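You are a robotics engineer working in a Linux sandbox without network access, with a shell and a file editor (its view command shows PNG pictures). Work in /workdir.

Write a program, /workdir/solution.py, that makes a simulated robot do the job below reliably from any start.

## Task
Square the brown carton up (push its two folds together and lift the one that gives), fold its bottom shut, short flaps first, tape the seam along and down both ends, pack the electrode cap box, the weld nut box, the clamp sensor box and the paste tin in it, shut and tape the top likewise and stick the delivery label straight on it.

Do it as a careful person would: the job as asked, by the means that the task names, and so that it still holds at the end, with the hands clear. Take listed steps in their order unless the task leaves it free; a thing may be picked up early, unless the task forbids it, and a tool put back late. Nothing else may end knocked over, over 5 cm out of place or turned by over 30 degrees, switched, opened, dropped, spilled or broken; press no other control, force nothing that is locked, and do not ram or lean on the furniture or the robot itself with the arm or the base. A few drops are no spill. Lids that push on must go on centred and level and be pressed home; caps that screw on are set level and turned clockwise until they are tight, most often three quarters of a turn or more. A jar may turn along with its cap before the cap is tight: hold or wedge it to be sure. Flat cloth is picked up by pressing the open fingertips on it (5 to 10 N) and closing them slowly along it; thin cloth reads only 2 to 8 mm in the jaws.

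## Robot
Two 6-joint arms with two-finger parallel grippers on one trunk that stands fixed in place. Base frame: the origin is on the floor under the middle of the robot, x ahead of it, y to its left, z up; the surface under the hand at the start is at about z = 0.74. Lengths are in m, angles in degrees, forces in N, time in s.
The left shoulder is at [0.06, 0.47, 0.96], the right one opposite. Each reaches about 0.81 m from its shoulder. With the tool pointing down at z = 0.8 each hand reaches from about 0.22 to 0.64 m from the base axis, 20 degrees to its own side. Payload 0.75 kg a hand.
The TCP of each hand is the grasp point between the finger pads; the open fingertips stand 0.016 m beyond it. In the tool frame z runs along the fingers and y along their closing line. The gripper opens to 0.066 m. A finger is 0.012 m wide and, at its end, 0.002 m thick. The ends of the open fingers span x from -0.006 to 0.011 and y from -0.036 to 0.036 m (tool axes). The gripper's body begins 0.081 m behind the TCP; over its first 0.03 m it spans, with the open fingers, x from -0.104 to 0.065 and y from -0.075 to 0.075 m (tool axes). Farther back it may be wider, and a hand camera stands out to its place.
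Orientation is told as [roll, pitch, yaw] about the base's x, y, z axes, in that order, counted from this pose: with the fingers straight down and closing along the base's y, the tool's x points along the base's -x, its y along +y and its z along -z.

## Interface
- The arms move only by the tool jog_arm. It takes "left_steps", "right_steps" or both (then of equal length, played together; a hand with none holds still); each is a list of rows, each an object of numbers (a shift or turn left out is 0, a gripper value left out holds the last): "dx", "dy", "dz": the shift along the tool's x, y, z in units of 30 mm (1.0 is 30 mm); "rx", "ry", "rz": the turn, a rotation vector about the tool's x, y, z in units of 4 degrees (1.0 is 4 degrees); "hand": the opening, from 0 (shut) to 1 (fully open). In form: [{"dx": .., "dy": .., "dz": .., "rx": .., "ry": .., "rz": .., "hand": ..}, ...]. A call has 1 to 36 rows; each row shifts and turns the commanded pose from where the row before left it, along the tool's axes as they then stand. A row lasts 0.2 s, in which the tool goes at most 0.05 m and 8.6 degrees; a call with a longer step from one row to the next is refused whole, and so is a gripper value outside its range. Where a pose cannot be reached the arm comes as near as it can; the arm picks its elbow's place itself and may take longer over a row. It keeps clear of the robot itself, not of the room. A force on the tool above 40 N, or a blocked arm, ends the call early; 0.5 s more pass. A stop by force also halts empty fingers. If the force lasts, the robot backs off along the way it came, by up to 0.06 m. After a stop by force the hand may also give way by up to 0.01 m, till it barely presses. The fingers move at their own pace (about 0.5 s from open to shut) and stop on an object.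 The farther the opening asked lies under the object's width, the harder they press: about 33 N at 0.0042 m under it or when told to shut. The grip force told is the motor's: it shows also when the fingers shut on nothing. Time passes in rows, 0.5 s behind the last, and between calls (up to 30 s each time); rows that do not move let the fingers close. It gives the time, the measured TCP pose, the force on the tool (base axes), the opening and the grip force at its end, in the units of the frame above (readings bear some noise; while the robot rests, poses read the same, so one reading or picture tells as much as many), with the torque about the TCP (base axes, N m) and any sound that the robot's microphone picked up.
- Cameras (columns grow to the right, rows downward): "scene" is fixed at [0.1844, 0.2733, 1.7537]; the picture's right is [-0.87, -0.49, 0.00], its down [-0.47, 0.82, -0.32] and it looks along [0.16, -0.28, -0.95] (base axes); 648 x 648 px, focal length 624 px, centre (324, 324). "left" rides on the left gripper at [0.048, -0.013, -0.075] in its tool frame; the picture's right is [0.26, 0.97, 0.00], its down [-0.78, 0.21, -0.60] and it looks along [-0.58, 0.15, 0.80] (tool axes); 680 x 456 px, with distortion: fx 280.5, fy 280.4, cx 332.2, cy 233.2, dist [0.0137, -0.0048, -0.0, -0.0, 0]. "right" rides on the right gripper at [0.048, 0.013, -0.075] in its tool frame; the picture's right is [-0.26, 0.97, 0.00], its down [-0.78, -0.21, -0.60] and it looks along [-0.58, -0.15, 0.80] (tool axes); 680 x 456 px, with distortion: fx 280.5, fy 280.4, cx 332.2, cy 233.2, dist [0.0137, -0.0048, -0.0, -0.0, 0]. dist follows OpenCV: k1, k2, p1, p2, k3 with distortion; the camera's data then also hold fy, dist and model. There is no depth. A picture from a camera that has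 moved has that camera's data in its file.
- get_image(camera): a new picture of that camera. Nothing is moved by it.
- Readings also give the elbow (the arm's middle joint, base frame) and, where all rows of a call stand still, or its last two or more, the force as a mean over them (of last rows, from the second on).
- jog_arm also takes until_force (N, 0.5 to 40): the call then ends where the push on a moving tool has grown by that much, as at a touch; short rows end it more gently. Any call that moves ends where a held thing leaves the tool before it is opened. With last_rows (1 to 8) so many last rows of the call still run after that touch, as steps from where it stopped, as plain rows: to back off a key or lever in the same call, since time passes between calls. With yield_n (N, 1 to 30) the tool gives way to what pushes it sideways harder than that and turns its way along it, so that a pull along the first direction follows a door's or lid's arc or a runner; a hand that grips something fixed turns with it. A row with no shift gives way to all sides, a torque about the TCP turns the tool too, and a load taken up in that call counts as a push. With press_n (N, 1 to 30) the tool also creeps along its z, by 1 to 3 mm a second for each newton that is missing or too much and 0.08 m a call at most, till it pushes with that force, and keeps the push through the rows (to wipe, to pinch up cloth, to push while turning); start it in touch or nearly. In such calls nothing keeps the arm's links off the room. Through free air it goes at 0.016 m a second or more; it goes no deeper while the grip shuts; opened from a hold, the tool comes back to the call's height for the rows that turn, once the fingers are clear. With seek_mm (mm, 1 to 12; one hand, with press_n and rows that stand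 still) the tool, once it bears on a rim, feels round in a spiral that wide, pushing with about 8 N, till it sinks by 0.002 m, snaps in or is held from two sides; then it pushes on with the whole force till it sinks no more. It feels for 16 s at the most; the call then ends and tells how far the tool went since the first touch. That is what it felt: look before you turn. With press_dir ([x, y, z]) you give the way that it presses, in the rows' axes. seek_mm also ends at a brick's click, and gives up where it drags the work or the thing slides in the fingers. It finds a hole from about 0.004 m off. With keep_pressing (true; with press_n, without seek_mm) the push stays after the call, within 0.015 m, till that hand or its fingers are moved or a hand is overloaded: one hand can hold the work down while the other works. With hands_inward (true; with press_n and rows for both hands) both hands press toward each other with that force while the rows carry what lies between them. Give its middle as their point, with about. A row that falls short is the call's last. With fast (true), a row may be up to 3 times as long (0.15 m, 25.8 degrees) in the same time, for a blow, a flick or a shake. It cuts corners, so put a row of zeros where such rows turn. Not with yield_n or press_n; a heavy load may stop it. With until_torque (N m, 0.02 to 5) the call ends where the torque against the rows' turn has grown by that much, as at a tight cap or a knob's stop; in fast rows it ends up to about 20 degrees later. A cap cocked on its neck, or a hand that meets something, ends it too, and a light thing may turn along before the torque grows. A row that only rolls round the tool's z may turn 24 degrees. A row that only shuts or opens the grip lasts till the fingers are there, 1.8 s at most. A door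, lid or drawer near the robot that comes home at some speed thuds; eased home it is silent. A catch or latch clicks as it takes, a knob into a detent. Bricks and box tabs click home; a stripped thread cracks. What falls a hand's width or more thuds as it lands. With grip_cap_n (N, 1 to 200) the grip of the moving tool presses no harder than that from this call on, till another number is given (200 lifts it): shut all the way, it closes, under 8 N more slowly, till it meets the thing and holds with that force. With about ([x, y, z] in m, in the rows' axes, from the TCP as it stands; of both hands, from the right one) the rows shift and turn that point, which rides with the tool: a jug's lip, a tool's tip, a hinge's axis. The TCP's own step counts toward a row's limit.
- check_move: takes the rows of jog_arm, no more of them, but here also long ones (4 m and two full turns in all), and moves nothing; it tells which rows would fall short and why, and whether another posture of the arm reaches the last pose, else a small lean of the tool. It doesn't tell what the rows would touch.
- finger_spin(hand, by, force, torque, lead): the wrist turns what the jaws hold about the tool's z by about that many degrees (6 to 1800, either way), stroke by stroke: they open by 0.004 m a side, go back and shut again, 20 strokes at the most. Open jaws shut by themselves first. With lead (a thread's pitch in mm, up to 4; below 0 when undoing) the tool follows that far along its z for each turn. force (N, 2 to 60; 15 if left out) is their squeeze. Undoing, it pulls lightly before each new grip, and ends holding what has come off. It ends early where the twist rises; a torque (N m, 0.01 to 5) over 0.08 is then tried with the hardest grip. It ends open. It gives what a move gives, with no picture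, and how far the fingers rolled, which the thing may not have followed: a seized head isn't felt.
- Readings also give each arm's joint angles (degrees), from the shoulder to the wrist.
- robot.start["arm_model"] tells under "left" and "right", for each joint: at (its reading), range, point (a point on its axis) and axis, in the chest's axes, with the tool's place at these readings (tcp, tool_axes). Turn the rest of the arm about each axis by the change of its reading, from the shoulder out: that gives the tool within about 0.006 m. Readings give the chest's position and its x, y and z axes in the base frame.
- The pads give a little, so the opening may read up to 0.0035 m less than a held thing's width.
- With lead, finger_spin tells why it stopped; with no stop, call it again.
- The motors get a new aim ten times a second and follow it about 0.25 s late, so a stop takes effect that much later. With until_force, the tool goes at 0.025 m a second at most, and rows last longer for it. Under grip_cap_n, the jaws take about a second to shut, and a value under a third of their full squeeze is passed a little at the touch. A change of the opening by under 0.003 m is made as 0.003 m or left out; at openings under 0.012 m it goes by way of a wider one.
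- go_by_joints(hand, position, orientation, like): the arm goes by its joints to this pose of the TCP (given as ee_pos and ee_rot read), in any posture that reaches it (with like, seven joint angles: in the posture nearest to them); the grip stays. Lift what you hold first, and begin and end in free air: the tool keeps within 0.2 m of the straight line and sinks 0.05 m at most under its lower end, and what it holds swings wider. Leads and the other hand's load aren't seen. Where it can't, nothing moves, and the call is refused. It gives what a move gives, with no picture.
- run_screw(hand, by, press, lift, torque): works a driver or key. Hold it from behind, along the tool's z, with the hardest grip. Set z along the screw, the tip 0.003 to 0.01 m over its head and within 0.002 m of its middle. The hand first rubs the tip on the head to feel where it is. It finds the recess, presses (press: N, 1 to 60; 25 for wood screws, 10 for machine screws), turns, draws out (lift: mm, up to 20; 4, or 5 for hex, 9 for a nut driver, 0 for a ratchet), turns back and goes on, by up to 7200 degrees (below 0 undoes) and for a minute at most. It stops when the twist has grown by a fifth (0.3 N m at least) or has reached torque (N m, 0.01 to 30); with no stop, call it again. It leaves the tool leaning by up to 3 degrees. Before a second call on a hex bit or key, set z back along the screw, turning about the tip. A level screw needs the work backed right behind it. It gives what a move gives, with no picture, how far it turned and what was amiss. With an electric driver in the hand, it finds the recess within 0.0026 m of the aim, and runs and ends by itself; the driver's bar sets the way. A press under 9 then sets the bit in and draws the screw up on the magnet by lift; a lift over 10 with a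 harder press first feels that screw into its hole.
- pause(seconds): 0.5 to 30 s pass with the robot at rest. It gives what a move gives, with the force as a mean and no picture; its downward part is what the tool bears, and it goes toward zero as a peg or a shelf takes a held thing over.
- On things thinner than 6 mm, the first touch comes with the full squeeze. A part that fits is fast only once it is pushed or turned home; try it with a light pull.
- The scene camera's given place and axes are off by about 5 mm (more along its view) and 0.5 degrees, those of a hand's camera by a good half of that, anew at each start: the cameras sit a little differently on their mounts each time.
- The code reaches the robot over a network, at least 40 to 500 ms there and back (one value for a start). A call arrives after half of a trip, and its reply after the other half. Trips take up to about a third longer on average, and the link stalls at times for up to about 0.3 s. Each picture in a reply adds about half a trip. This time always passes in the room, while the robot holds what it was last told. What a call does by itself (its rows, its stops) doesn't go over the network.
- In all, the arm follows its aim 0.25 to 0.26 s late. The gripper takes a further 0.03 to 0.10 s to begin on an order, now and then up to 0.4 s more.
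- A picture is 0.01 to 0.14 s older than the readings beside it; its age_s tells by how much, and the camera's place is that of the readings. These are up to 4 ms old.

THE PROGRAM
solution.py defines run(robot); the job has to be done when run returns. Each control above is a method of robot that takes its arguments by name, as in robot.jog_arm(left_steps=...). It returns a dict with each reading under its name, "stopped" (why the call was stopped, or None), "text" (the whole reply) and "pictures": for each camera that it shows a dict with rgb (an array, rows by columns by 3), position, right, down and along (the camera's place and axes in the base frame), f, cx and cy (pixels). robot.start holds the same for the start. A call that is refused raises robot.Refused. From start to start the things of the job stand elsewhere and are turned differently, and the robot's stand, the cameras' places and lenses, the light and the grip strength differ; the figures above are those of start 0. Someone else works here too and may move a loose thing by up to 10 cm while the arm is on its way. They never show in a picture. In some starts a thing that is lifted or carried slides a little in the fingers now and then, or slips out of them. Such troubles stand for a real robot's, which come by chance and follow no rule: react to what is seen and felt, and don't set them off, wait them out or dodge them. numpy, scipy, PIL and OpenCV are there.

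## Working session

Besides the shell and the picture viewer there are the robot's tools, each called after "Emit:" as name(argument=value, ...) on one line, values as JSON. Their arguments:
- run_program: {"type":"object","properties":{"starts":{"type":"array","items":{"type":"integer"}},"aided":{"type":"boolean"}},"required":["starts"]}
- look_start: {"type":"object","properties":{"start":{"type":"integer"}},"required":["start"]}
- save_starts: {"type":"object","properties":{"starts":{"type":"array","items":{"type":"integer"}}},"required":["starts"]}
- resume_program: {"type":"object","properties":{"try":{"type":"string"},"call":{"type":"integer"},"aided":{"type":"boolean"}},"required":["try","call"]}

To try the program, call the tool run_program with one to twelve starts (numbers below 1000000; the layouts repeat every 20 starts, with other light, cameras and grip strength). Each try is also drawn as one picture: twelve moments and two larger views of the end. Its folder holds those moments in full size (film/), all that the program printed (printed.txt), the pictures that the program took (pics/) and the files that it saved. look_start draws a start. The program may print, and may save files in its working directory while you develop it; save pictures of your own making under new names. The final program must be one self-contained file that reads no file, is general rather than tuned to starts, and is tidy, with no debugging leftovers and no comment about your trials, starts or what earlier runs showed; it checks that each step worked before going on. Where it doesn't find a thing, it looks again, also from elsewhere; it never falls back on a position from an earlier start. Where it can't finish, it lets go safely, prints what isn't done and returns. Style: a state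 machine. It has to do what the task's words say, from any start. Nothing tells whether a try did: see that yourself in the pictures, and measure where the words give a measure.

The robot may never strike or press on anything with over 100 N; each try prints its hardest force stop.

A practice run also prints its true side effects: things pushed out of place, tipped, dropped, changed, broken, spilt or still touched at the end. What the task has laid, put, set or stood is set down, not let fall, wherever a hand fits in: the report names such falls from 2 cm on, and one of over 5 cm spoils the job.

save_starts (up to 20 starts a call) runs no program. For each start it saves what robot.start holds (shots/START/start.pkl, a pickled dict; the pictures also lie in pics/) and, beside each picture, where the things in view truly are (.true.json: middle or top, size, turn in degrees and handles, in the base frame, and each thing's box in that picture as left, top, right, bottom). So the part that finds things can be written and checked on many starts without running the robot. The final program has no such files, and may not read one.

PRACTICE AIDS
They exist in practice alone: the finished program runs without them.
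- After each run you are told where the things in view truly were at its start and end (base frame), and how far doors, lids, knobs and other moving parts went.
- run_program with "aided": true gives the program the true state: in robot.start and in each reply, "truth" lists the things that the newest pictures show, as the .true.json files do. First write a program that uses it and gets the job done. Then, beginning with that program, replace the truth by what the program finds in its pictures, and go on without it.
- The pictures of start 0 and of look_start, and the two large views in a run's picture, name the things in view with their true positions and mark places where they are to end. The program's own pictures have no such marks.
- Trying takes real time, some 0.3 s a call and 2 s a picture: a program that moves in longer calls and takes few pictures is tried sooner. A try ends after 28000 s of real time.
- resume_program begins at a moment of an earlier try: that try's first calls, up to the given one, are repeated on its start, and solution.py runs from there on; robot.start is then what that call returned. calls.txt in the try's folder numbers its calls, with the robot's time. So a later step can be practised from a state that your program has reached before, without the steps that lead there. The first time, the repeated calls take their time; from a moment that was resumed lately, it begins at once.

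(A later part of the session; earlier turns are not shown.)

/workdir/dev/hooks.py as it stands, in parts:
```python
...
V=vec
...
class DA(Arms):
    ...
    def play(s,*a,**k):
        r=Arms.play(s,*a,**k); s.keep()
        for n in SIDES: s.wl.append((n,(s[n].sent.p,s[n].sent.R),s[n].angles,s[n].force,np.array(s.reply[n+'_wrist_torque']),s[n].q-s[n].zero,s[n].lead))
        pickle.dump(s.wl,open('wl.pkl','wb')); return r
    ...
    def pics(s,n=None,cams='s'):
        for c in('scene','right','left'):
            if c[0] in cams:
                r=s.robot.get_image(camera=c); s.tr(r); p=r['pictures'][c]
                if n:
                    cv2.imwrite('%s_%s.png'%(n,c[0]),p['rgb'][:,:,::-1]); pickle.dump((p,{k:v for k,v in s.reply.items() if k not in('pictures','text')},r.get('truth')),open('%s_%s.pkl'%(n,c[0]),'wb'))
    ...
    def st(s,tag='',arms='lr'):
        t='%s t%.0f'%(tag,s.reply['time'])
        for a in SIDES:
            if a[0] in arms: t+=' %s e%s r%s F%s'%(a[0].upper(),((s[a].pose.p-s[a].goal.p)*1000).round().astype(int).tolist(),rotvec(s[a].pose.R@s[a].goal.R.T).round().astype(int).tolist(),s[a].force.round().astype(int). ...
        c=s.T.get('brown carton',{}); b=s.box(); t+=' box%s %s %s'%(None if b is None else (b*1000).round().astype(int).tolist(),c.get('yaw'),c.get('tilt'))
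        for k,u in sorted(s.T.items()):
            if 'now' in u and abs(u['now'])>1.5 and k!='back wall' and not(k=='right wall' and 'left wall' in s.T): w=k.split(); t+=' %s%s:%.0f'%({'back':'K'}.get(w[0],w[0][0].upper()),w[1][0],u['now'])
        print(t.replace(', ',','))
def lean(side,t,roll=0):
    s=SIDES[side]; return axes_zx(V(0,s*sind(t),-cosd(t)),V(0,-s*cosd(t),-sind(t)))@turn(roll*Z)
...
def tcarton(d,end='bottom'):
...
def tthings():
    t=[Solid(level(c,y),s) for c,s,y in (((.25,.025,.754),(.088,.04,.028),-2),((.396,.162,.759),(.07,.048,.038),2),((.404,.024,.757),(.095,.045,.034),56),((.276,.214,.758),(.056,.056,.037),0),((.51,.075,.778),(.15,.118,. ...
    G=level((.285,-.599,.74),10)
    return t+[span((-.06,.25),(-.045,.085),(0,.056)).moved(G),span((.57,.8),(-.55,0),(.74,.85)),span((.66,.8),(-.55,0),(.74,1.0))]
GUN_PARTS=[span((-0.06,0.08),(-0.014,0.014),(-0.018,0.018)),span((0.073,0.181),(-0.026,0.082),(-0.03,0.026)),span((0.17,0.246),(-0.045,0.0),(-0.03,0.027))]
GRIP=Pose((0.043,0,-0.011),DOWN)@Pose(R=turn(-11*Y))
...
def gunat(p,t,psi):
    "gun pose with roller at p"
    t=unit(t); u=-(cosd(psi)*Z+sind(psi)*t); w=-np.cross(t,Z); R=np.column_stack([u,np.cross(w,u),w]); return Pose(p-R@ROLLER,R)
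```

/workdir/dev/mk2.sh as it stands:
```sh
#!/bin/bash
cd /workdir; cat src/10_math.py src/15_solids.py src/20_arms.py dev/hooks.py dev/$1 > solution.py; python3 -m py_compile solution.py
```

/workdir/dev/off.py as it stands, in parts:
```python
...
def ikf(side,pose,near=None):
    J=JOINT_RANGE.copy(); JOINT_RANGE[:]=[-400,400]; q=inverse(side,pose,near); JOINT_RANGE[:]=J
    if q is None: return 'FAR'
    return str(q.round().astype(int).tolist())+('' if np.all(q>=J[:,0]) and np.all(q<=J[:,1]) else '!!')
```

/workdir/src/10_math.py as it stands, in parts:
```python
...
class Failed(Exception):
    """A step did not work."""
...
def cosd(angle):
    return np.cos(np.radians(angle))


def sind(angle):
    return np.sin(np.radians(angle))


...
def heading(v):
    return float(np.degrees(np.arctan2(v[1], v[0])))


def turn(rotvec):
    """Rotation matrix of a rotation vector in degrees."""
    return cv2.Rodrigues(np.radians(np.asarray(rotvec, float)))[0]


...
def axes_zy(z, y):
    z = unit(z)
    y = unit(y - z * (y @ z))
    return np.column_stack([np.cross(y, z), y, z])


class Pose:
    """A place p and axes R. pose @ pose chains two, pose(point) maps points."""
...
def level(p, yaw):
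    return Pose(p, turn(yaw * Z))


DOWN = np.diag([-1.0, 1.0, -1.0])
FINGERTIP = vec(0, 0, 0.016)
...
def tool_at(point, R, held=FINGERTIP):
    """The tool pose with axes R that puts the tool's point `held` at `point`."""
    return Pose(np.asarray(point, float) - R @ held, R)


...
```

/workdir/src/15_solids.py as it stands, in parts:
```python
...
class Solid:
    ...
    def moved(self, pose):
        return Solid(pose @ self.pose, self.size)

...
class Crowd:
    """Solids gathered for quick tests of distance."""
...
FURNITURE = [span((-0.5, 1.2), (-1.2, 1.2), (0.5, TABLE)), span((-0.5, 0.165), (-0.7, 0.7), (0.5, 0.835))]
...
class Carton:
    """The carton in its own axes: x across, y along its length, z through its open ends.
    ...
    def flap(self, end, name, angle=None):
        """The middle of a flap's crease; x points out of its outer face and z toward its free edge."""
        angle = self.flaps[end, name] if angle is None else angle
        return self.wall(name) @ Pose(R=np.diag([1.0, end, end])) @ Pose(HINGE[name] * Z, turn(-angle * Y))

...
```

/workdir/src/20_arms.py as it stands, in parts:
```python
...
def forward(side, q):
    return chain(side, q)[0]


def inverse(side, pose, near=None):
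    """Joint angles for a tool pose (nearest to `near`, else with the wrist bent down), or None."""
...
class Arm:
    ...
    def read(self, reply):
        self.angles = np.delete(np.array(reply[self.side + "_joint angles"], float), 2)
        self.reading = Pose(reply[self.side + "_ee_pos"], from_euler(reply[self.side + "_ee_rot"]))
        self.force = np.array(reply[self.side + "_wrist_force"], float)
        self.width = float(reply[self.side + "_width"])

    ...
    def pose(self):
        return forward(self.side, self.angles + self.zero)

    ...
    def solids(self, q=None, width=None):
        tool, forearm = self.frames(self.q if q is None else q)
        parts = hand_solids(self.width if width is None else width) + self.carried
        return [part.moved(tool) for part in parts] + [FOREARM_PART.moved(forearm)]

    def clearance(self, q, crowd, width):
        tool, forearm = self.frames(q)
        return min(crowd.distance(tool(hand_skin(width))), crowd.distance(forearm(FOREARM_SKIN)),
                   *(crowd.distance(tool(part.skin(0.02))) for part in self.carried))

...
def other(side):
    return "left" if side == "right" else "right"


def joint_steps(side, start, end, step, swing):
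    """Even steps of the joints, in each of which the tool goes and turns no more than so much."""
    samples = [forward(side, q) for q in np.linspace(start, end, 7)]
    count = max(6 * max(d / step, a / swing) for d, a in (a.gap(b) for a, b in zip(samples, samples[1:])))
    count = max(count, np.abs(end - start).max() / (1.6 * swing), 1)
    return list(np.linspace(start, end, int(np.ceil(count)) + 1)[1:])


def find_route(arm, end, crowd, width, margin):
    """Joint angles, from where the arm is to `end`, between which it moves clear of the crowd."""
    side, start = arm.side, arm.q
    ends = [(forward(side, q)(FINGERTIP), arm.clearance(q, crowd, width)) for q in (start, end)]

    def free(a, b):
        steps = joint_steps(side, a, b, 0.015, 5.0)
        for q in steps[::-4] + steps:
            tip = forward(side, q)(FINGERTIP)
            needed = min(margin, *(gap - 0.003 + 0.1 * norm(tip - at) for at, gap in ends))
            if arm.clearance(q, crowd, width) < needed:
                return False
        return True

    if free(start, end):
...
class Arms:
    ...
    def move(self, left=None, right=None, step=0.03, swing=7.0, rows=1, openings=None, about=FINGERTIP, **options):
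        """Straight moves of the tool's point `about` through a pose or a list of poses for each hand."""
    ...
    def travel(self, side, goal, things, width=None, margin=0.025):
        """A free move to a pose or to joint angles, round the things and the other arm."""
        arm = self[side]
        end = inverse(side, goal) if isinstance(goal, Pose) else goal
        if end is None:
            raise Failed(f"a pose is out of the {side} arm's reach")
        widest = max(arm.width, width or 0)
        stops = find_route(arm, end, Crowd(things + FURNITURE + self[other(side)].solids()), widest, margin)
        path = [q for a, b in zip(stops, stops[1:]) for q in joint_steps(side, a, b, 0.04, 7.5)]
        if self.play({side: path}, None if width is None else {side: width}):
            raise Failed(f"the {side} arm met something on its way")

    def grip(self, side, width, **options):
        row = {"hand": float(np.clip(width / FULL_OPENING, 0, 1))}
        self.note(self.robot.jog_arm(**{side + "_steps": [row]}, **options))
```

```bash
cd /workdir; cat dev/hooks.py dev/off.py; cat dev/e15.py dev/e16.py
```

```text
import pickle,copy,glob,json
np.set_printoptions(precision=4,suppress=True,linewidth=200)
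V=vec
ZERO={7:{'left':V(-0.3,0.1,0.1,0.7,0.7,-0.2),'right':V(-0.9,-0.1,0.2,2.9,0.4,-3.6)},5:{'left':V(-1.3,-0.7,0,5.1,0.1,-1.3),'right':V(-0.5,-0.4,0.1,0.4,1.5,-1.8)}}
class DA(Arms):
    def __init__(s,robot,start,frm=None):
        s.T={}; s.wl=[]; s.hist=[]; s.mem={}; Arms.__init__(s,robot)
        for a in SIDES: s[a].zero=ZERO[start][a]; s[a].take_measured()
        if frm:
            s.hist=[h for h in pickle.load(open(glob.glob('/workdir/runs/%03d_start%d/state.pkl'%(frm,start))[0],'rb')) if h[0]<=robot.start['time']+1e-6]
            for a in SIDES:
                for k,v in s.hist[-1][1][a].items(): setattr(s[a],k,Pose(*v) if k=='sent' else copy.deepcopy(v))
            s.mem=copy.deepcopy(s.hist[-1][2])
        else:
            for a in SIDES: s.anchor(a)
    def keep(s):
        s.hist.append(copy.deepcopy((s.reply['time'],{a:dict(sent=(s[a].sent.p,s[a].sent.R),q=s[a].q,lead=s[a].lead,trim=s[a].trim,load=s[a].load,push=s[a].push,point=s[a].point) for a in SIDES},s.mem))); pickle.dump(s.hist,open('state.pkl','wb'))
    def tr(s,r):
        if 'truth' in r: s.T={t['name'].replace('brown carton ',''):t for t in r['truth']}
    def note(s,r):
        Arms.note(s,r); s.tr(r)
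        t=[l for l in r.get('text','').split('\n') if l and not l.startswith(('left_','right_','chest','time','truth')) and 'allow a turn' not in l and 'stops so far' not in l]
        if t and r is not s.robot.start: print('  NOTE',' | '.join(t)[:300])
    def play(s,*a,**k):
        r=Arms.play(s,*a,**k); s.keep()
        for n in SIDES: s.wl.append((n,(s[n].sent.p,s[n].sent.R),s[n].angles,s[n].force,np.array(s.reply[n+'_wrist_torque']),s[n].q-s[n].zero,s[n].lead))
        pickle.dump(s.wl,open('wl.pkl','wb')); return r
    def anchor(s,a): Arms.anchor(s,a); s.keep()
    def pics(s,n=None,cams='s'):
        for c in('scene','right','left'):
            if c[0] in cams:
                r=s.robot.get_image(camera=c); s.tr(r); p=r['pictures'][c]
                if n:
                    cv2.imwrite('%s_%s.png'%(n,c[0]),p['rgb'][:,:,::-1]); pickle.dump((p,{k:v for k,v in s.reply.items() if k not in('pictures','text')},r.get('truth')),open('%s_%s.pkl'%(n,c[0]),'wb'))
    def box(s):
        for a,b in (('left wall','right wall'),('brown carton','back wall')):
            if a in s.T and b in s.T: return (np.array(s.T[a]['centre'])+s.T[b]['centre'])/2
    def st(s,tag='',arms='lr'):
        t='%s t%.0f'%(tag,s.reply['time'])
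        for a in SIDES:
            if a[0] in arms: t+=' %s e%s r%s F%s'%(a[0].upper(),((s[a].pose.p-s[a].goal.p)*1000).round().astype(int).tolist(),rotvec(s[a].pose.R@s[a].goal.R.T).round().astype(int).tolist(),s[a].force.round().astype(int).tolist())
        c=s.T.get('brown carton',{}); b=s.box(); t+=' box%s %s %s'%(None if b is None else (b*1000).round().astype(int).tolist(),c.get('yaw'),c.get('tilt'))
        for k,u in sorted(s.T.items()):
            if 'now' in u and abs(u['now'])>1.5 and k!='back wall' and not(k=='right wall' and 'left wall' in s.T): w=k.split(); t+=' %s%s:%.0f'%({'back':'K'}.get(w[0],w[0][0].upper()),w[1][0],u['now'])
        print(t.replace(', ',','))
def lean(side,t,roll=0):
    s=SIDES[side]; return axes_zx(V(0,s*sind(t),-cosd(t)),V(0,-s*cosd(t),-sind(t)))@turn(roll*Z)
def frame(d):
    l,r=np.array(d.T['left wall']['centre']),np.array(d.T['right wall']['centre']); return level((l+r)/2,heading(l-r)-90)
def tcarton(d,end='bottom'):
    "upright carton from truth"
    B=frame(d); T=d.T; fl={}
    for e,nm in ((1,end),(-1,'top' if end=='bottom' else 'bottom')):
        for w in WALLS:
            w2=w if end=='bottom' or w in('left','right') else {'front':'back','back':'front'}[w]
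            fl[e,w]=T.get('%s %s flap'%(w2,nm),{}).get('now',d.mem.get('fl',{}).get((nm,w2),0)); d.mem.setdefault('fl',{})[nm,w2]=fl[e,w]
    sp=T['left wall']['now']
    return Carton(B,sp if end=='bottom' else 180-sp,fl)
def tthings():
    t=[Solid(level(c,y),s) for c,s,y in (((.25,.025,.754),(.088,.04,.028),-2),((.396,.162,.759),(.07,.048,.038),2),((.404,.024,.757),(.095,.045,.034),56),((.276,.214,.758),(.056,.056,.037),0),((.51,.075,.778),(.15,.118,.076),0))]
    G=level((.285,-.599,.74),10)
    return t+[span((-.06,.25),(-.045,.085),(0,.056)).moved(G),span((.57,.8),(-.55,0),(.74,.85)),span((.66,.8),(-.55,0),(.74,1.0))]
GUN_PARTS=[span((-0.06,0.08),(-0.014,0.014),(-0.018,0.018)),span((0.073,0.181),(-0.026,0.082),(-0.03,0.026)),span((0.17,0.246),(-0.045,0.0),(-0.03,0.027))]
GRIP=Pose((0.043,0,-0.011),DOWN)@Pose(R=turn(-11*Y))
ROLLER=V(0.233,-0.0314,0.0)
def gunat(p,t,psi):
    "gun pose with roller at p"
    t=unit(t); u=-(cosd(psi)*Z+sind(psi)*t); w=-np.cross(t,Z); R=np.column_stack([u,np.cross(w,u),w]); return Pose(p-R@ROLLER,R)
import glob
for f in sorted(glob.glob('/workdir/src/[12]*.py')): exec(open(f).read())
exec(open('/workdir/dev/hooks.py').read())
def ikf(side,pose,near=None):
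    J=JOINT_RANGE.copy(); JOINT_RANGE[:]=[-400,400]; q=inverse(side,pose,near); JOINT_RANGE[:]=J
    if q is None: return 'FAR'
    return str(q.round().astype(int).tolist())+('' if np.all(q>=J[:,0]) and np.all(q<=J[:,1]) else '!!')
def run(robot):
    d=DA(robot,7,30)
    d.pics(); B=frame(d); print(B.p)
    W=lambda: tcarton(d).solids()+tthings()
    R0=0
    def c(a,rho,w,r=0.035,off=0.004,xp=0.053,out=0):
        o={}
        for n,s in SIDES.items():
            p=V(-(0.087-xp),-s*0.122,0.047)+r*V(0,s*sind(a),cosd(a))+off*V(0,-s*cosd(a),sind(a))+V(0,-s*out,out*0.4)
            o[n]=B@tool_at(p,lean(n,62,s*rho),V(0,-s*(w/2+0.001),0.016))
        return o
    def go(L,**k): return d.move(**{n:[o[n] for o in L] for n in SIDES},**k)
    def both(v): return {n:v for n in SIDES}
    def push(f): return {n:B.R@V(0,s*f[0],f[1]) for n,s in SIDES.items()}
    for n in SIDES: d.travel(n,c(0,0,0.066,r=0.05,off=0.03)[n],W(),0.066)
    go([c(0,0,0.066,r=0.05,off=0.008)],step=0.01); d.st('pre')
    go([c(a,0,0.066,r=np.interp(a,[0,90],[0.05,0.035])) for a in range(7,46,7)],pushes=push((4,-3))); d.st(42)
    go([c(a,0,0.066,r=np.interp(a,[0,90],[0.05,0.035])) for a in range(49,100,7)],pushes=push((0,-6))); d.st(98)
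    for rho in (30,45,60,75,90): go([c(98,rho,0.066,off=0.002)],swing=5); d.st('rho%d'%rho)
    d.pics('a','slr')
    for w in (0.055,0.045,0.035,0.028): go([c(98,90,w,off=0.002)],rows=3,openings=both(w)); d.st('w%.3f %.3f %.3f'%(w,d.left.width,d.right.width))
    d.pics('b','slr')
    go([c(98,90,0.066,off=0.002)],rows=6,openings=both([0.028,0.066])); d.st('open')
    go([c(90,90,0.066,off=0.006)],rows=2,pushes=push((0,0))); d.st('lift')
    go([c(90,90,0.066,off=0.006,out=0.09)],step=0.01); d.st('out'); d.pics('c')
def run(robot):
    d=DA(robot,7,38)
    d.pics(); C=tcarton(d); B=C.pose; print(B.p)
    W=lambda: tcarton(d).solids()+tthings()
    def fl(n,a,r=0.065,off=0.004):
        if n=='left': return tool_at(C.flap(1,'front',a)(off,-0.075,r),B.R@turn(np.interp(a,[40,90],[25,0])*Z)@lean(n,np.interp(a,[40,90],[50,42])))
        return tool_at(C.flap(1,'back',a)(off,0,r),B.R@turn(np.interp(a,[0,90],[30,20])*Z)@lean(n,np.interp(a,[0,90],[58,50])))
    def arc(n,a0,a1,f):
        A=np.linspace(a0,a1,int(abs(a1-a0)/6)+2)[1:]
        d.move(**{n:[fl(n,a) for a in A]},pushes={n:-C.flap(1,'front' if n=='left' else 'back',a1).R[:,0]*f})
    print(fl('left',90)(FINGERTIP))
    d.travel('left',fl('left',35,off=0.02),W(),0); arc('left',35,70,3); d.st(70); arc('left',70,90,14); d.st(90)
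    d.travel('right',fl('right',0,off=0.03),W(),0); d.move(right=fl('right',0,off=0.01),step=0.01); d.st('pre')
    for a0,a1 in ((0,20),(20,40),(40,65),(65,90)): arc('right',a0,a1,5+3*(a1==90)); d.st(a1)
    d.pics('a','sr')
    R=B.R@lean('left',42); p=fl('left',90)(FINGERTIP)
    d.move(left=[tool_at(p,turn(-6*sind(k*180/6)*B.R[:,1])@R,V(0,-0.044*k/12,0.016)) for k in range(1,7)],openings={'left':[0,0.044]},pushes={'left':-8*Z}); d.st('open')
    d.move(left=d.left.goal,rows=2,pushes={'left':-18*Z}); d.st('press')
    d.move(right=fl('right',90,off=0.04),pushes={'right':0*Z}); d.st('handed'); d.pics('b','slr')
    G=level((0.285,-0.599,0.769),10)@Pose((0.043,0,-0.011),DOWN)
    d.travel('right',G+Z*0.07,W(),0.046); d.move(right=G,step=0.012); d.grip('right',0); print(d.right.width)
    d.right.carried=[p.moved(GRIP.inverse()) for p in GUN_PARTS]; d.right.load=(0.4,(-0.07,0.01,0))
    d.move(right=G+Z*0.12,step=0.015); d.st('lifted')
    d.travel('right',gunat(B(0,-0.155,0.01),B.R[:,1],0)@GRIP,tcarton(d).solids()+tthings()[:5]+tthings()[6:]); d.st('there'); d.pics('c','slr'); print(d.T.get('red tape gun'))
```

View /workdir/runs/038_start7/film.png

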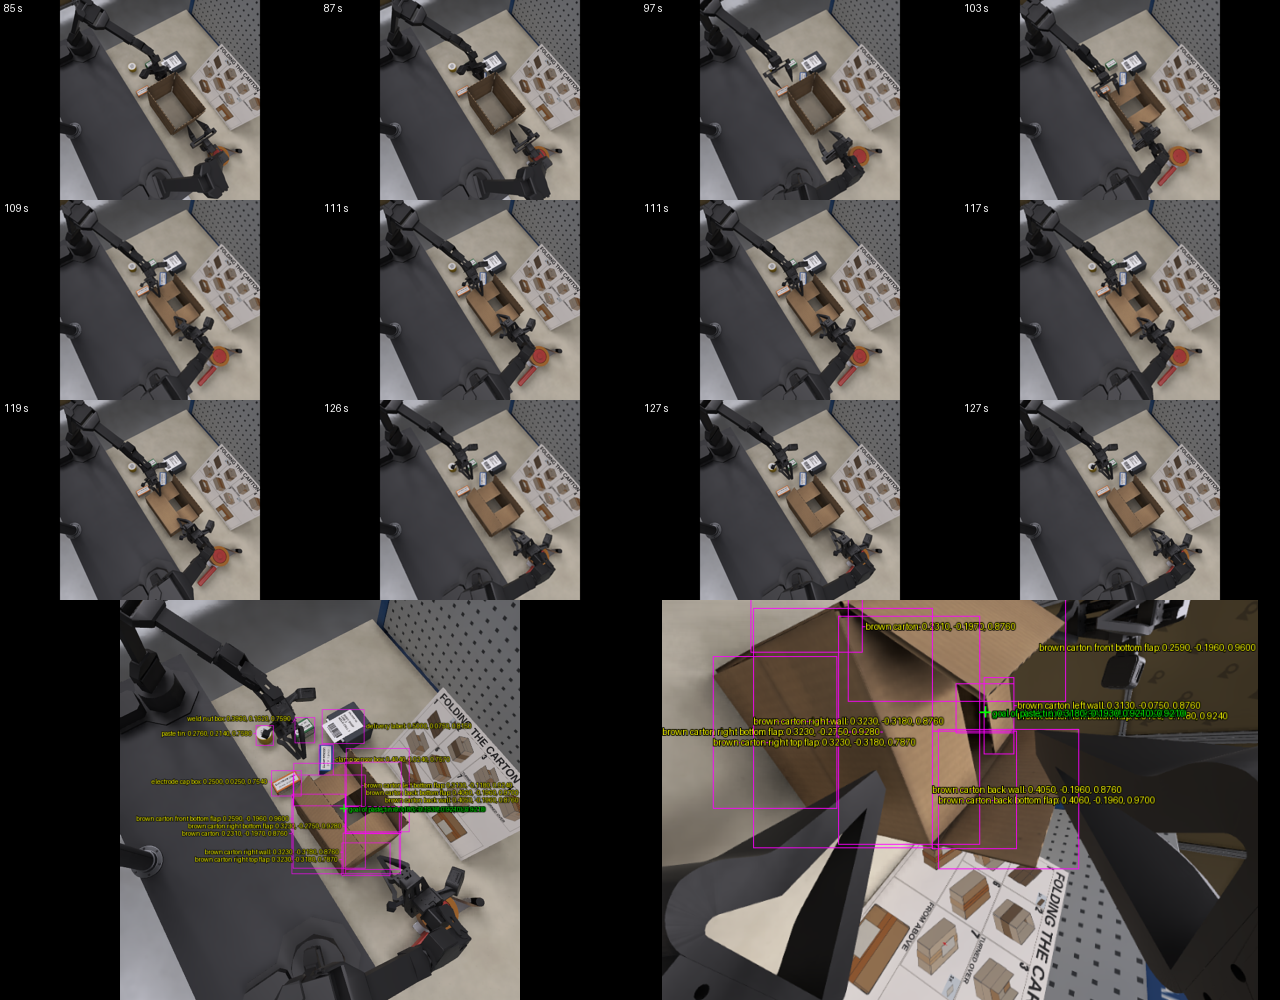

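```bash
cd /workdir; cat runs/039_start7/printed.txt; tail -20 runs/039_start7/calls.txt | cut -c1-200; ls runs/039_start7 runs/039_start7/film; cat dev/mont.py; cat dev/e11.py
```

```text
[ 0.318  -0.1965  0.876 ]
[ 0.2929 -0.1192  0.9305]
70 t132 L e[5,4,-6] r[1,0,1] F[-6,14,-1] R e[0,1,0] r[0,0,0] F[-1,3,-4] box[306,-229,876] -78.0 90 Fb:36 Lb:89 Lw:88 Rb:83
90 t134 L e[0,5,-5] r[1,1,0] F[-7,14,16] R e[-1,0,1] r[0,0,0] F[-2,1,-4] box[308,-231,876] -78.0 90 Fb:36 Lb:89 Lw:88 Rb:83
pre t139 L e[0,5,-4] r[1,1,0] F[-6,11,15] R e[-1,-1,0] r[0,0,0] F[15,3,-1] box[308,-231,876] -78.0 90 Fb:36 Lb:89 Lw:88 Rb:83
20 t141 L e[-1,5,-5] r[1,1,0] F[-6,11,16] R e[-3,0,0] r[0,1,1] F[15,2,1] box[306,-232,876] -78.0 90 Kb:7 Fb:34 Lb:88 Lw:88 Rb:83
40 t142 L e[-9,1,-5] r[1,1,-1] F[-5,8,15] R e[0,-3,1] r[0,-1,0] F[16,3,4] box[294,-238,876] -81.0 90 Kb:12 Kt:-4 Fb:31 Ft:7 Lb:87 Lw:89 Rb:84
65 t144 L e[-12,0,-8] r[1,1,-1] F[-5,6,14] R e[6,-4,9] r[0,-1,-1] F[15,1,15] box[282,-240,876] -84.0 90 Kb:17 Kt:-5 Fb:30 Ft:8 Lb:86 Lw:89 Rb:84
  NOTE stopped in row 5 (right hand): the force on the tool passed its limit at 44 N (the readings are from after the stop); the commanded pose is now the measured one
90 t146 L e[0,0,0] r[0,0,0] F[4,-6,2] R e[0,0,0] r[0,0,0] F[-4,-2,1] box[288,-242,876] -85.0 90 Kb:27 Fb:28 Ft:3 Lb:85 Lw:90 Rb:85
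open t149 L e[-3,4,-5] r[1,0,0] F[-8,14,-1] R e[1,0,1] r[0,0,0] F[-3,-1,1] box[288,-242,876] -85.0 90 Kb:26 Fb:28 Lb:85 Lw:90 Rb:85
press t150 L e[-5,7,-23] r[3,1,-1] F[0,0,3] R e[1,0,1] r[0,0,0] F[-2,-2,2] box[288,-242,876] -85.0 90 Kb:26 Fb:28 Lb:85 Lw:90 Rb:85
handed t151 L e[-5,8,-23] r[3,1,-1] F[0,0,3] R e[1,1,4] r[1,-1,0] F[1,0,-7] box[263,-241,877] -90.0 90 Kb:12 Fb:28 Lb:85 Lw:90 Rb:85
0.0218
lifted t164 L e[-7,8,-27] r[4,2,-1] F[-2,2,2] R e[3,3,0] r[0,0,1] F[0,1,-13] box[263,-244,876] -90.0 90 Kb:11 Fb:28 Lb:85 Lw:90 Rb:85
Traceback (most recent call last):
  File "solution.py", line 614, in run
    d.travel('right',gunat(B(0,-0.155,0.01),B.R[:,1],0)@GRIP,tcarton(d).solids()+tthings()[:5]+tthings()[6:]); d.st('there'); d.pics('c','slr'); print(d.T.get('red tape gun'))
                                                             ~~~~~~~^^^
  File "solution.py", line 574, in tcarton
    B=frame(d); T=d.T; fl={}
  File "solution.py", line 571, in frame
    l,r=np.array(d.T['left wall']['centre']),np.array(d.T['right wall']['centre']); return level((l+r)/2,heading(l-r)-90)
                                                      ~~~^^^^^^^^^^^^^^
KeyError: 'right wall'
80 132.0 s jog_arm
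81 133.7 s jog_arm
82 137.8 s jog_arm
83 139.0 s jog_arm
84 140.6 s jog_arm
85 142.2 s jog_arm
86 144.0 s jog_arm
87 146.0 s jog_arm
88 146.3 s get_image
89 146.7 s get_image
90 148.9 s jog_arm
91 150.1 s jog_arm
92 151.1 s jog_arm
93 151.5 s get_image
94 152.0 s get_image
95 152.4 s get_image
96 157.9 s jog_arm
97 159.9 s jog_arm
98 161.1 s jog_arm
99 163.5 s jog_arm
runs/039_start7:
a_r.pkl
a_r.png
a_s.pkl
a_s.png
b_l.pkl
b_l.png
b_r.pkl
b_r.png
b_s.pkl
b_s.png
calls.txt
film
film.png
pics
printed.txt
solution.py
state.pkl
wl.pkl

runs/039_start7/film:
00_85s.png
01_91s.png
02_97s.png
03_109s.png
04_115s.png
05_122s.png
06_127s.png
07_134s.png
08_142s.png
09_151s.png
10_160s.png
11_164s.png
import sys,glob
from PIL import Image
# usage: mont.py cols scale files...   (file may be name:l,t,r,b)
cols=int(sys.argv[1]); sc=float(sys.argv[2]); ims=[]
for f in sys.argv[3:]:
    c=None
    if ':' in f: f,c=f.split(':'); c=tuple(map(int,c.split(',')))
    for g in sorted(glob.glob(f)):
        im=Image.open(g).convert('RGB')
        if c: im=im.crop(c)
        ims.append(im.resize((int(im.width*sc),int(im.height*sc)),Image.LANCZOS))
w=max(i.width for i in ims); h=max(i.height for i in ims)
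M=Image.new('RGB',(w*min(cols,len(ims)),h*((len(ims)+cols-1)//cols)))
for k,i in enumerate(ims): M.paste(i,((k%cols)*w,(k//cols)*h))
M.save('/workdir/v/a.png')
def run(robot):
    d=DA(robot,7)
    d.pics(); h=0.122
    c=d.box(); g=c+Z*0.025
    def both(g,gap,roll=0):
        return dict(left=tool_at(g+Y*(h+gap/1000),lean('left',50,70)),right=tool_at(g-Y*(h+gap/1000),turn((roll-90)*Y)@lean('right',78,180)))
    op={'left':0,'right':0.055}
    d.travel(**both(g+Z*0.07,40),openings=op)
    d.move(**both(g,25),step=0.02,openings=op); d.pics()
    d.move(**both(g,2),step=0.006); d.st('touch')
    d.move(**both(g,2),rows=4,pushes={'left':-14*Y,'right':14*Y}); d.st('sq')
    g=V(0.36,-0.19,0.94)
    d.move(**both(g,2),step=0.01); d.st('up')
    for a in (30,60,90):
        d.move(**both(g,2,a),swing=5); d.st(a)
    d.pics('a')
    g[2]=0.877
    d.move(**both(g,2,90),step=0.008); d.pics(); d.st('down')
    d.move(**both(g,2,90),rows=3,pushes={'left':0*Y,'right':0*Y})
    d.move(**both(g,30,90),step=0.006); d.pics('b','srl'); d.st('free')
    for k,u in d.T.items():
        if 'wall' in k or 'flap' in k or k=='brown carton': print(k,u.get('centre'),u.get('size'),u.get('now'))
```

```bash
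cd /workdir; cat > dev/e17.py <<'E'
def run(robot):
    d=DA(robot,7,38)
    d.pics(); C=tcarton(d); B=C.pose; print(B.p)
    W=lambda: tcarton(d).solids()+tthings()
    def fl(n,a,r=0.065,off=0.004):
        if n=='left': return tool_at(C.flap(1,'front',a)(off,-0.075,r),B.R@turn(np.interp(a,[40,90],[25,0])*Z)@lean(n,np.interp(a,[40,90],[50,42])))
    arm=d.left; end=inverse('left',fl('left',35,off=0.02))
    stops=find_route(arm,end,Crowd(W()+FURNITURE+d.right.solids()),0.066,0.025); print(np.array(stops).round())
    path=[q for a,b in zip(stops,stops[1:]) for q in joint_steps('left',a,b,0.04,7.5)]
    for i in range(0,len(path),2):
        d.play({'left':path[i:i+2]},{'left':0}); d.st('%d %s'%(i,arm.pose(FINGERTIP).round(3)),'l')
    for a in (41,47,53,59):
        d.move(left=fl('left',a)); d.st(a,'l')
    d.pics('a','sl')
E
dev/mk2.sh e17.py
```

```text
(no output)
```

Emit:
resume_program(try="038_start7", call=77, aided=true)

```text
start 7: the program ran to its end; ended at 140 s after 13 calls; force stops 0; side effects: spares front bottom is still touched; picture: runs/040_start7/film.png
truly, at the start (base frame, m): brown carton middle [0.335, -0.165, 0.742], turned -90.0 degrees; electrode cap box middle [0.25, 0.025, 0.754], turned -2.0 degrees; brown carton inside top [0.29, -0.165, 0.828], turned -90.0 degrees; weld nut box middle [0.396, 0.162, 0.759], turned -178.0 degrees; clamp sensor box middle [0.402, 0.024, 0.757], turned 55.0 degrees; paste tin middle [0.276, 0.214, 0.758], turned 58.0 degrees; delivery label middle [0.5, 0.075, 0.815], turned -90.0 degrees; brown carton back top flap middle [0.429, -0.335, 0.752], turned to 0.0 degrees (shut 90.0, open 0.0); brown carton back wall middle [0.335, -0.335, 0.752], turned to 178.0 degrees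 (shut 90.0, open 0.0); leaflet middle [0.669, -0.27, 0.873], turned -90.0 degrees; brown carton front top flap middle [0.429, -0.165, 0.742], turned to 0.0 degrees (shut 90.0, open 0.0); brown carton left top flap middle [0.425, -0.13, 0.749], turned to 0.0 degrees (shut 90.0, open 0.0); brown carton left wall middle [0.335, -0.13, 0.749], turned to 2.0 degrees (shut 90.0, open 0.0); brown carton back bottom flap middle [0.241, -0.335, 0.752], turned to 0.0 degrees (shut 90.0, open 0.0); red tape gun middle [0.374, -0.566, 0.769], turned 10.0 degrees; brown carton front bottom flap middle [0.241, -0.165, 0.742], turned to 0.0 degrees (shut 90.0, open 0.0)
truly, at the end (base frame, m): brown carton middle [0.252, -0.191, 0.876], turned -93.0 degrees; electrode cap box middle [0.25, 0.025, 0.754], turned -2.0 degrees; brown carton inside top [0.339, -0.195, 0.921], turned -93.0 degrees; weld nut box middle [0.396, 0.162, 0.759], turned -178.0 degrees; clamp sensor box middle [0.404, 0.024, 0.757], turned 56.0 degrees; paste tin middle [0.276, 0.214, 0.758], turned 58.0 degrees; delivery label middle [0.5, 0.075, 0.815], turned -90.0 degrees; brown carton left bottom flap middle [0.341, -0.12, 0.924], turned to 88.7 degrees (shut 90.0, open 0.0); brown carton front bottom flap middle [0.28, -0.193, 0.96], turned to 40.7 degrees (shut 90.0, open 0.0); brown carton right bottom flap middle [0.337, -0.277, 0.928], turned to 84.0 degrees (shut 90.0, open 0.0); brown carton left wall middle [0.344, -0.077, 0.876], turned to 87.7 degrees (shut 90.0, open 0.0); brown carton right wall middle [0.333, -0.32, 0.876], turned to 87.7 degrees (shut 90.0, open 0.0); brown carton back bottom flap middle [0.426, -0.206, 0.97], turned to -1.0 degrees (shut 90.0, open 0.0); brown carton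 back wall middle [0.425, -0.206, 0.876], turned to 92.3 degrees (shut 90.0, open 0.0); brown carton front top flap middle [0.252, -0.191, 0.783], turned to 0.3 degrees (shut 90.0, open 0.0); brown carton right top flap middle [0.333, -0.32, 0.787], turned to -0.0 degrees (shut 90.0, open 0.0)
truly, parts that move: brown carton back top flap turns from 90 (shut) to 0 (open) degrees: 0 at the start, 0 to 0 on the way, 0 at the end; brown carton back wall turns from 90 (shut) to 0 (open) degrees: 178 at the start, 92.2 to 178 on the way, 92.3 at the end; brown carton front top flap turns from 90 (shut) to 0 (open) degrees: 0 at the start, 0 to 0.5 on the way, 0.3 at the end; brown carton left top flap turns from 90 (shut) to 0 (open) degrees: 0 at the start, 0 to 0 on the way, 0 at the end; brown carton left wall turns from 90 (shut) to 0 (open) degrees: 2 at the start, 2 to 87.8 on the way, 87.7 at the end; brown carton back bottom flap turns from 90 (shut) to 0 (open) degrees: 0 at the start, -1 to 0 on the way, -1 at the end; brown carton front bottom flap turns from 90 (shut) to 0 (open) degrees: 0 at the start, 0 to 40.8 on the way, 40.7 at the end; brown carton right bottom flap turns from 90 (shut) to 0 (open) degrees: 83.8 at the start, 83.8 to 84 on the way, 84 at the end
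[ 0.318  -0.1965  0.876 ]
[[ 54.  12. 107.  83.  29. -10.]
 [ 76.  22.  84. -23.  26.  29.]]
0 [ 0.27  -0.043  0.978] t128 L e[-1,1,-1] r[0,0,0] F[-6,9,1] box[318,-196,876] -88.0 90 Fb:39 Lb:89 Lw:88 Rb:84
2 [ 0.258 -0.053  0.967] t129 L e[-1,0,0] r[0,0,0] F[-4,10,0] box[318,-196,876] -88.0 90 Fb:39 Lb:89 Lw:88 Rb:84
4 [ 0.253 -0.063  0.96 ] t131 L e[0,1,0] r[0,0,0] F[-4,10,0] box[318,-196,876] -88.0 90 Fb:39 Lb:89 Lw:88 Rb:84
6 [ 0.25  -0.079  0.961] t132 L e[-2,0,0] r[0,0,0] F[-4,11,0] box[318,-196,876] -88.0 90 Fb:39 Lb:89 Lw:88 Rb:84
8 [ 0.251 -0.098  0.972] t133 L e[-1,0,0] r[0,0,0] F[-2,12,-1] box[321,-201,876] -88.0 90 Fb:39 Lb:89 Lw:88 Rb:84
10 [ 0.247 -0.121  0.991] t134 L e[-2,0,0] r[0,0,0] F[-3,12,-1] box[321,-201,876] -88.0 90 Fb:39 Lb:89 Lw:88 Rb:84
41 t135 L e[2,0,4] r[0,0,0] F[-2,4,2] box[322,-201,876] -88.0 90 Fb:39 Lb:89 Lw:88 Rb:84
47 t137 L e[0,1,2] r[0,0,0] F[-3,10,1] box[326,-200,876] -89.0 90 Fb:40 Lb:89 Lw:88 Rb:84
53 t138 L e[-3,0,1] r[0,0,0] F[-4,12,0] box[332,-200,876] -91.0 90 Fb:41 Lb:89 Lw:88 Rb:84
59 t139 L e[-1,0,2] r[0,0,0] F[-6,12,-1] box[338,-198,876] -93.0 90 Fb:41 Lb:89 Lw:88 Rb:84
```

```bash
cd /workdir; python3 - <<'E'
s=open('src/20_arms.py').read()
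s=s.replace('''        widest = max(arm.width, width or 0)
        stops = find_route(arm, end, Crowd(things + FURNITURE + self[other(side)].solids()), widest, margin)
        path = [q for a, b in zip(stops, stops[1:]) for q in joint_steps(side, a, b, 0.04, 7.5)]
''','''        crowd = Crowd(things + FURNITURE + self[other(side)].solids())
        stops = find_route(arm, end, crowd, arm.width if width is None else width, margin)
        path = [arm.q] * (0 if width is None else int(abs(width - arm.width) / 0.025))
        path += [q for a, b in zip(stops, stops[1:]) for q in joint_steps(side, a, b, 0.04, 7.5)]
''')
s=s.replace('''    ends = [(forward(side, q)(FINGERTIP), arm.clearance(q, crowd, width)) for q in (start, end)]
''','''    ends = [(forward(side, q)(FINGERTIP), arm.clearance(q, crowd, width)) for q in (start, end)]
    if ends[1][1] < 0:
        raise Failed(f"there is no room where the {side} hand is to go")
''')
open('src/20_arms.py','w').write(s)
s=open('dev/hooks.py').read()
s=s.replace('''        if 'truth' in r: s.T={t['name'].replace('brown carton ',''):t for t in r['truth']}''','''        if 'truth' in r: s.T={t['name'].replace('brown carton ',''):t for t in r['truth']}; s.mem['T']={**s.mem.get('T',{}),**s.T}''')
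s=s.replace('''    l,r=np.array(d.T['left wall']['centre']),np.array(d.T['right wall']['centre']); return level((l+r)/2,heading(l-r)-90)''','''    T=d.T
    if 'left wall' in T and 'right wall' in T:
        l,r=np.array(T['left wall']['centre']),np.array(T['right wall']['centre']); return level((l+r)/2,heading(l-r)-90)
    l,r=np.array(T['back wall']['centre']),np.array(T['brown carton']['centre']); return level((l+r)/2,heading(l-r))''')
s=s.replace("sp=T['left wall']['now']","sp=d.mem['T']['left wall']['now']")
open('dev/hooks.py','w').write(s)
E
cat > dev/e18.py <<'E'
def run(robot):
    d=DA(robot,7,38)
    d.pics(); C=tcarton(d); B=C.pose; print(B.p)
    W=lambda: tcarton(d).solids()+tthings()
    def bk(a,out=0,be=20):
        F=C.flap(1,'back',a); z=cosd(be)*B.R[:,1]-sind(be)*F.R[:,2]
        return Pose(F(0,-0.115,0.066)-out*z,axes_zy(z,-F.R[:,0]))
    d.travel('right',bk(0,0.05),W(),0.04); d.move(right=bk(0),step=0.012); d.st('pre'); d.grip('right',0); d.st('grip %.4f'%d.right.width)
    for a0,a1 in ((0,25),(25,50),(50,75)):
        d.move(right=[bk(a) for a in np.linspace(a0,a1,5)[1:]],pushes={'right':-4*Z}); d.st(a1)
    R=B.R@lean('left',42); yy=0.085
    def fl(a,r,off=0.004): return tool_at(C.flap(1,'front',a)(off,-yy,r),R,V(0,-0.034,0.016))
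    d.travel('left',fl(35,0.068,0.025),W(),0.066); d.st('pre')
    d.move(left=[fl(a,np.interp(a,[35,75],[0.068,0.056])) for a in np.linspace(35,75,8)],step=0.01,pushes={'left':V(2,0,-8)}); d.st('75')
    d.pics('a','sl')
    d.grip('right',0.012); d.move(right=bk(75,0.05),step=0.012); d.st('rel')
    d.move(left=tool_at(B(0,yy,0.055),R),step=0.004,pushes={'left':V(0,0,-18)}); d.st('shut'); d.pics('b','slr')
    G=level((0.285,-0.599,0.769),10)@Pose((0.043,0,-0.011),DOWN)
    d.travel('right',G+Z*0.07,W(),0.046); d.move(right=G,step=0.012); d.grip('right',0); print(d.right.width)
    d.right.carried=[p.moved(GRIP.inverse()) for p in GUN_PARTS]; d.right.load=(0.4,(-0.07,0.01,0))
    d.move(right=G+Z*0.12,step=0.015); d.st('lifted'); d.pics()
    d.travel('right',gunat(B(0,-0.155,0.01),B.R[:,1],0)@GRIP,tcarton(d).solids()+tthings()[:5]+tthings()[6:]); d.st('there'); d.pics('c','slr'); print(d.T.get('red tape gun'))
E
dev/mk2.sh e18.py
cat > /tmp/t.py <<'E'
exec(open('/workdir/dev/off.py').read())
B=level((0.318,-0.196,0.876),2); C=Carton(B)
for sg in (1,-1):
  for a in (0,40,75):
    be=20;F=C.flap(1,'back',a); z=cosd(be)*B.R[:,1]-sind(be)*F.R[:,2]
    P=Pose(F(0,-0.115,0.066),axes_zy(z,sg*F.R[:,0])); print(sg,a,P.p,P.R[:,0],ikf('right',P))
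print((B.R@lean('left',42)))
E
python3 /tmp/t.py
```

```text
1 0 [ 0.409  -0.3079  0.9925] [-0.0119  0.3418  0.9397] [-4, 11, 116, 70, 83, 53]
1 40 [ 0.3666 -0.3094  0.9771] [-0.6156  0.3207  0.7198] [-6, 3, 136, 84, 75, 1]
1 75 [ 0.3452 -0.3101  0.9436] [-0.9191  0.3101  0.2432] [-8, 12, 147, 97, 82, -55]
-1 0 [ 0.409  -0.3079  0.9925] [ 0.0119 -0.3418 -0.9397] [-4, 11, 116, 70, 83, -127]
-1 40 [ 0.3666 -0.3094  0.9771] [ 0.6156 -0.3207 -0.7198] [-6, 3, 136, 84, 75, -179]!!
-1 75 [ 0.3452 -0.3101  0.9436] [ 0.9191 -0.3101 -0.2432] [-8, 12, 147, 97, 82, 125]
[[-0.0259  0.9994  0.0234]
 [ 0.7427  0.0349 -0.6687]
 [-0.6691  0.     -0.7431]]
```

```bash
cd /workdir; sed -i 's/axes_zy(z,-F.R\[:,0\])/axes_zy(z,F.R[:,0])/' dev/e18.py; dev/mk2.sh e18.py
```

```text
(no output)
```

Emit:
resume_program(try="038_start7", call=77, aided=true)

```text
start 7: the program ran to its end; ended at 170 s after 26 calls; force stops 0; side effects: spares back bottom is still touched; spares front bottom is still touched; spares gun is still touched; picture: runs/041_start7/film.png
truly, at the start (base frame, m): brown carton middle [0.335, -0.165, 0.742], turned -90.0 degrees; electrode cap box middle [0.25, 0.025, 0.754], turned -2.0 degrees; brown carton inside top [0.29, -0.165, 0.828], turned -90.0 degrees; weld nut box middle [0.396, 0.162, 0.759], turned -178.0 degrees; clamp sensor box middle [0.402, 0.024, 0.757], turned 55.0 degrees; paste tin middle [0.276, 0.214, 0.758], turned 58.0 degrees; delivery label middle [0.5, 0.075, 0.815], turned -90.0 degrees; brown carton back top flap middle [0.429, -0.335, 0.752], turned to 0.0 degrees (shut 90.0, open 0.0); brown carton back wall middle [0.335, -0.335, 0.752], turned to 178.0 degrees (shut 90.0, open 0.0); leaflet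 middle [0.669, -0.27, 0.873], turned -90.0 degrees; brown carton front top flap middle [0.429, -0.165, 0.742], turned to 0.0 degrees (shut 90.0, open 0.0); brown carton left top flap middle [0.425, -0.13, 0.749], turned to 0.0 degrees (shut 90.0, open 0.0); brown carton left wall middle [0.335, -0.13, 0.749], turned to 2.0 degrees (shut 90.0, open 0.0); brown carton back bottom flap middle [0.241, -0.335, 0.752], turned to 0.0 degrees (shut 90.0, open 0.0); red tape gun middle [0.374, -0.566, 0.769], turned 10.0 degrees; brown carton front bottom flap middle [0.241, -0.165, 0.742], turned to 0.0 degrees (shut 90.0, open 0.0)
truly, at the end (base frame, m): brown carton middle [0.237, -0.199, 0.876], turned -88.0 degrees; electrode cap box middle [0.25, 0.025, 0.754], turned -2.0 degrees; brown carton inside top [0.324, -0.197, 0.921], turned -88.0 degrees; weld nut box middle [0.396, 0.162, 0.759], turned -178.0 degrees; clamp sensor box middle [0.404, 0.024, 0.757], turned 56.0 degrees; paste tin middle [0.276, 0.214, 0.758], turned 58.0 degrees; delivery label middle [0.5, 0.075, 0.815], turned -90.0 degrees; brown carton left bottom flap middle [0.321, -0.12, 0.923], turned to 90.0 degrees (shut 90.0, open 0.0); brown carton left wall middle [0.321, -0.076, 0.876], turned to 89.0 degrees (shut 90.0, open 0.0); red tape gun middle [0.316, -0.403, 1.019], turned -176.0 degrees; brown carton front bottom flap middle [0.28, -0.198, 0.927], turned to 90.3 degrees (shut 90.0, open 0.0); brown carton back bottom flap middle [0.368, -0.198, 0.927], turned to 90.3 degrees (shut 90.0, open 0.0); brown carton back wall middle [0.411, -0.197, 0.876], turned to 91.0 degrees (shut 90.0, open 0.0); brown carton right bottom flap middle [0.327, -0.277, 0.923], turned to 90.0 degrees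 (shut 90.0, open 0.0); brown carton right wall middle [0.328, -0.32, 0.876], turned to 89.0 degrees (shut 90.0, open 0.0); brown carton front top flap middle [0.236, -0.199, 0.783], turned to -1.1 degrees (shut 90.0, open 0.0)
truly, parts that move: brown carton back top flap turns from 90 (shut) to 0 (open) degrees: 0 at the start, 0 to 1.3 on the way, 1.3 at the end; brown carton back wall turns from 90 (shut) to 0 (open) degrees: 178 at the start, 90.6 to 178 on the way, 91 at the end; brown carton front top flap turns from 90 (shut) to 0 (open) degrees: 0 at the start, -1.1 to 0 on the way, -1.1 at the end; brown carton left top flap turns from 90 (shut) to 0 (open) degrees: 0 at the start, 0 to 0 on the way, 0 at the end; brown carton left wall turns from 90 (shut) to 0 (open) degrees: 2 at the start, 2 to 89.4 on the way, 89 at the end; brown carton back bottom flap turns from 90 (shut) to 0 (open) degrees: 0 at the start, -1 to 90.3 on the way, 90.3 at the end; brown carton front bottom flap turns from 90 (shut) to 0 (open) degrees: 0 at the start, 0 to 90.3 on the way, 90.3 at the end; brown carton right bottom flap turns from 90 (shut) to 0 (open) degrees: 83.8 at the start, 83.8 to 90 on the way, 90 at the end
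[ 0.318  -0.1965  0.876 ]
pre t132 L e[-1,0,-2] r[0,0,0] F[6,-8,-3] R e[-1,1,0] r[0,0,0] F[3,-1,5] box[318,-196,876] -88.0 90 Fb:39 Lb:89 Lw:88 Rb:84
grip 0.0025 t134 L e[-1,0,-1] r[0,0,0] F[6,-8,-4] R e[0,1,0] r[0,0,0] F[-1,-1,5] box[319,-196,876] -88.0 90 Fb:39 Lb:89 Lw:88 Rb:84
25 t135 L e[-2,0,-2] r[0,0,0] F[4,-9,-3] R e[2,1,2] r[0,2,-1] F[9,-1,6] box[321,-197,877] -89.0 90 Kb:22 Fb:32 Lb:86 Lw:89 Rb:84
50 t137 L e[-2,0,-2] r[0,0,0] F[5,-7,-2] R e[0,1,1] r[0,0,0] F[3,0,10] box[321,-198,876] -88.0 90 Kb:49 Fb:32 Lb:87 Lw:89 Rb:88
75 t139 L e[-1,1,-1] r[0,0,0] F[4,-6,-3] R e[0,1,0] r[0,0,0] F[4,1,8] box[321,-198,876] -88.0 90 Kb:74 Fb:32 Lb:89 Lw:89 Rb:89
pre t142 L e[-1,0,0] r[0,0,0] F[-6,13,-4] R e[0,1,-1] r[0,0,0] F[2,0,8] box[321,-198,876] -88.0 90 Kb:75 Fb:32 Lb:89 Lw:89 Rb:89
75 t145 L e[2,2,2] r[0,0,0] F[-2,2,15] R e[0,0,-2] r[0,-1,0] F[4,-1,4] box[322,-198,876] -88.0 90 Kb:76 Fb:75 Lb:89 Lw:89 Rb:89
rel t149 L e[3,2,0] r[0,0,0] F[-1,1,12] R e[-2,2,-4] r[0,1,0] F[0,1,-6] box[323,-198,876] -88.0 90 Kb:79 Fb:78 Lb:89 Lw:89 Rb:89
shut t151 L e[4,5,3] r[0,0,0] F[0,7,26] R e[-3,2,-4] r[0,1,0] F[0,2,-6] box[324,-198,876] -88.0 90 Kb:90 Fb:90 Lb:90 Lw:89 Rb:90
0.0196
lifted t162 L e[4,5,3] r[0,0,0] F[-1,6,25] R e[-5,2,-6] r[0,1,1] F[0,0,-13] box[324,-198,876] -88.0 90 Kb:90 Fb:90 Lb:90 Lw:89 Rb:90
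there t168 L e[4,5,3] r[0,0,0] F[-1,5,26] R e[-1,0,-9] r[0,1,0] F[4,8,-1] box[324,-198,876] -88.0 90 Kb:90 Fb:90 Lb:90 Lw:89 Rb:90
{'name': 'red tape gun', 'centre': [0.316, -0.403, 1.019], 'size': [0.307, 0.125, 0.058], 'yaw': -176.0, 'tilt': 79, 'foot_top_z': [0.863, 1.176], 'handles': [[0.333, -0.385, 1.111]]}
```

```bash
cd /workdir; python3 dev/mont.py 2 1.0 runs/041_start7/c_s.png runs/041_start7/c_r.png runs/041_start7/c_l.png runs/041_start7/b_r.png; tail -5 runs/041_start7/calls.txt
```

```text
99 162.2 s get_image
100 168.2 s jog_arm
101 168.5 s get_image
102 168.9 s get_image
103 169.3 s get_image
```

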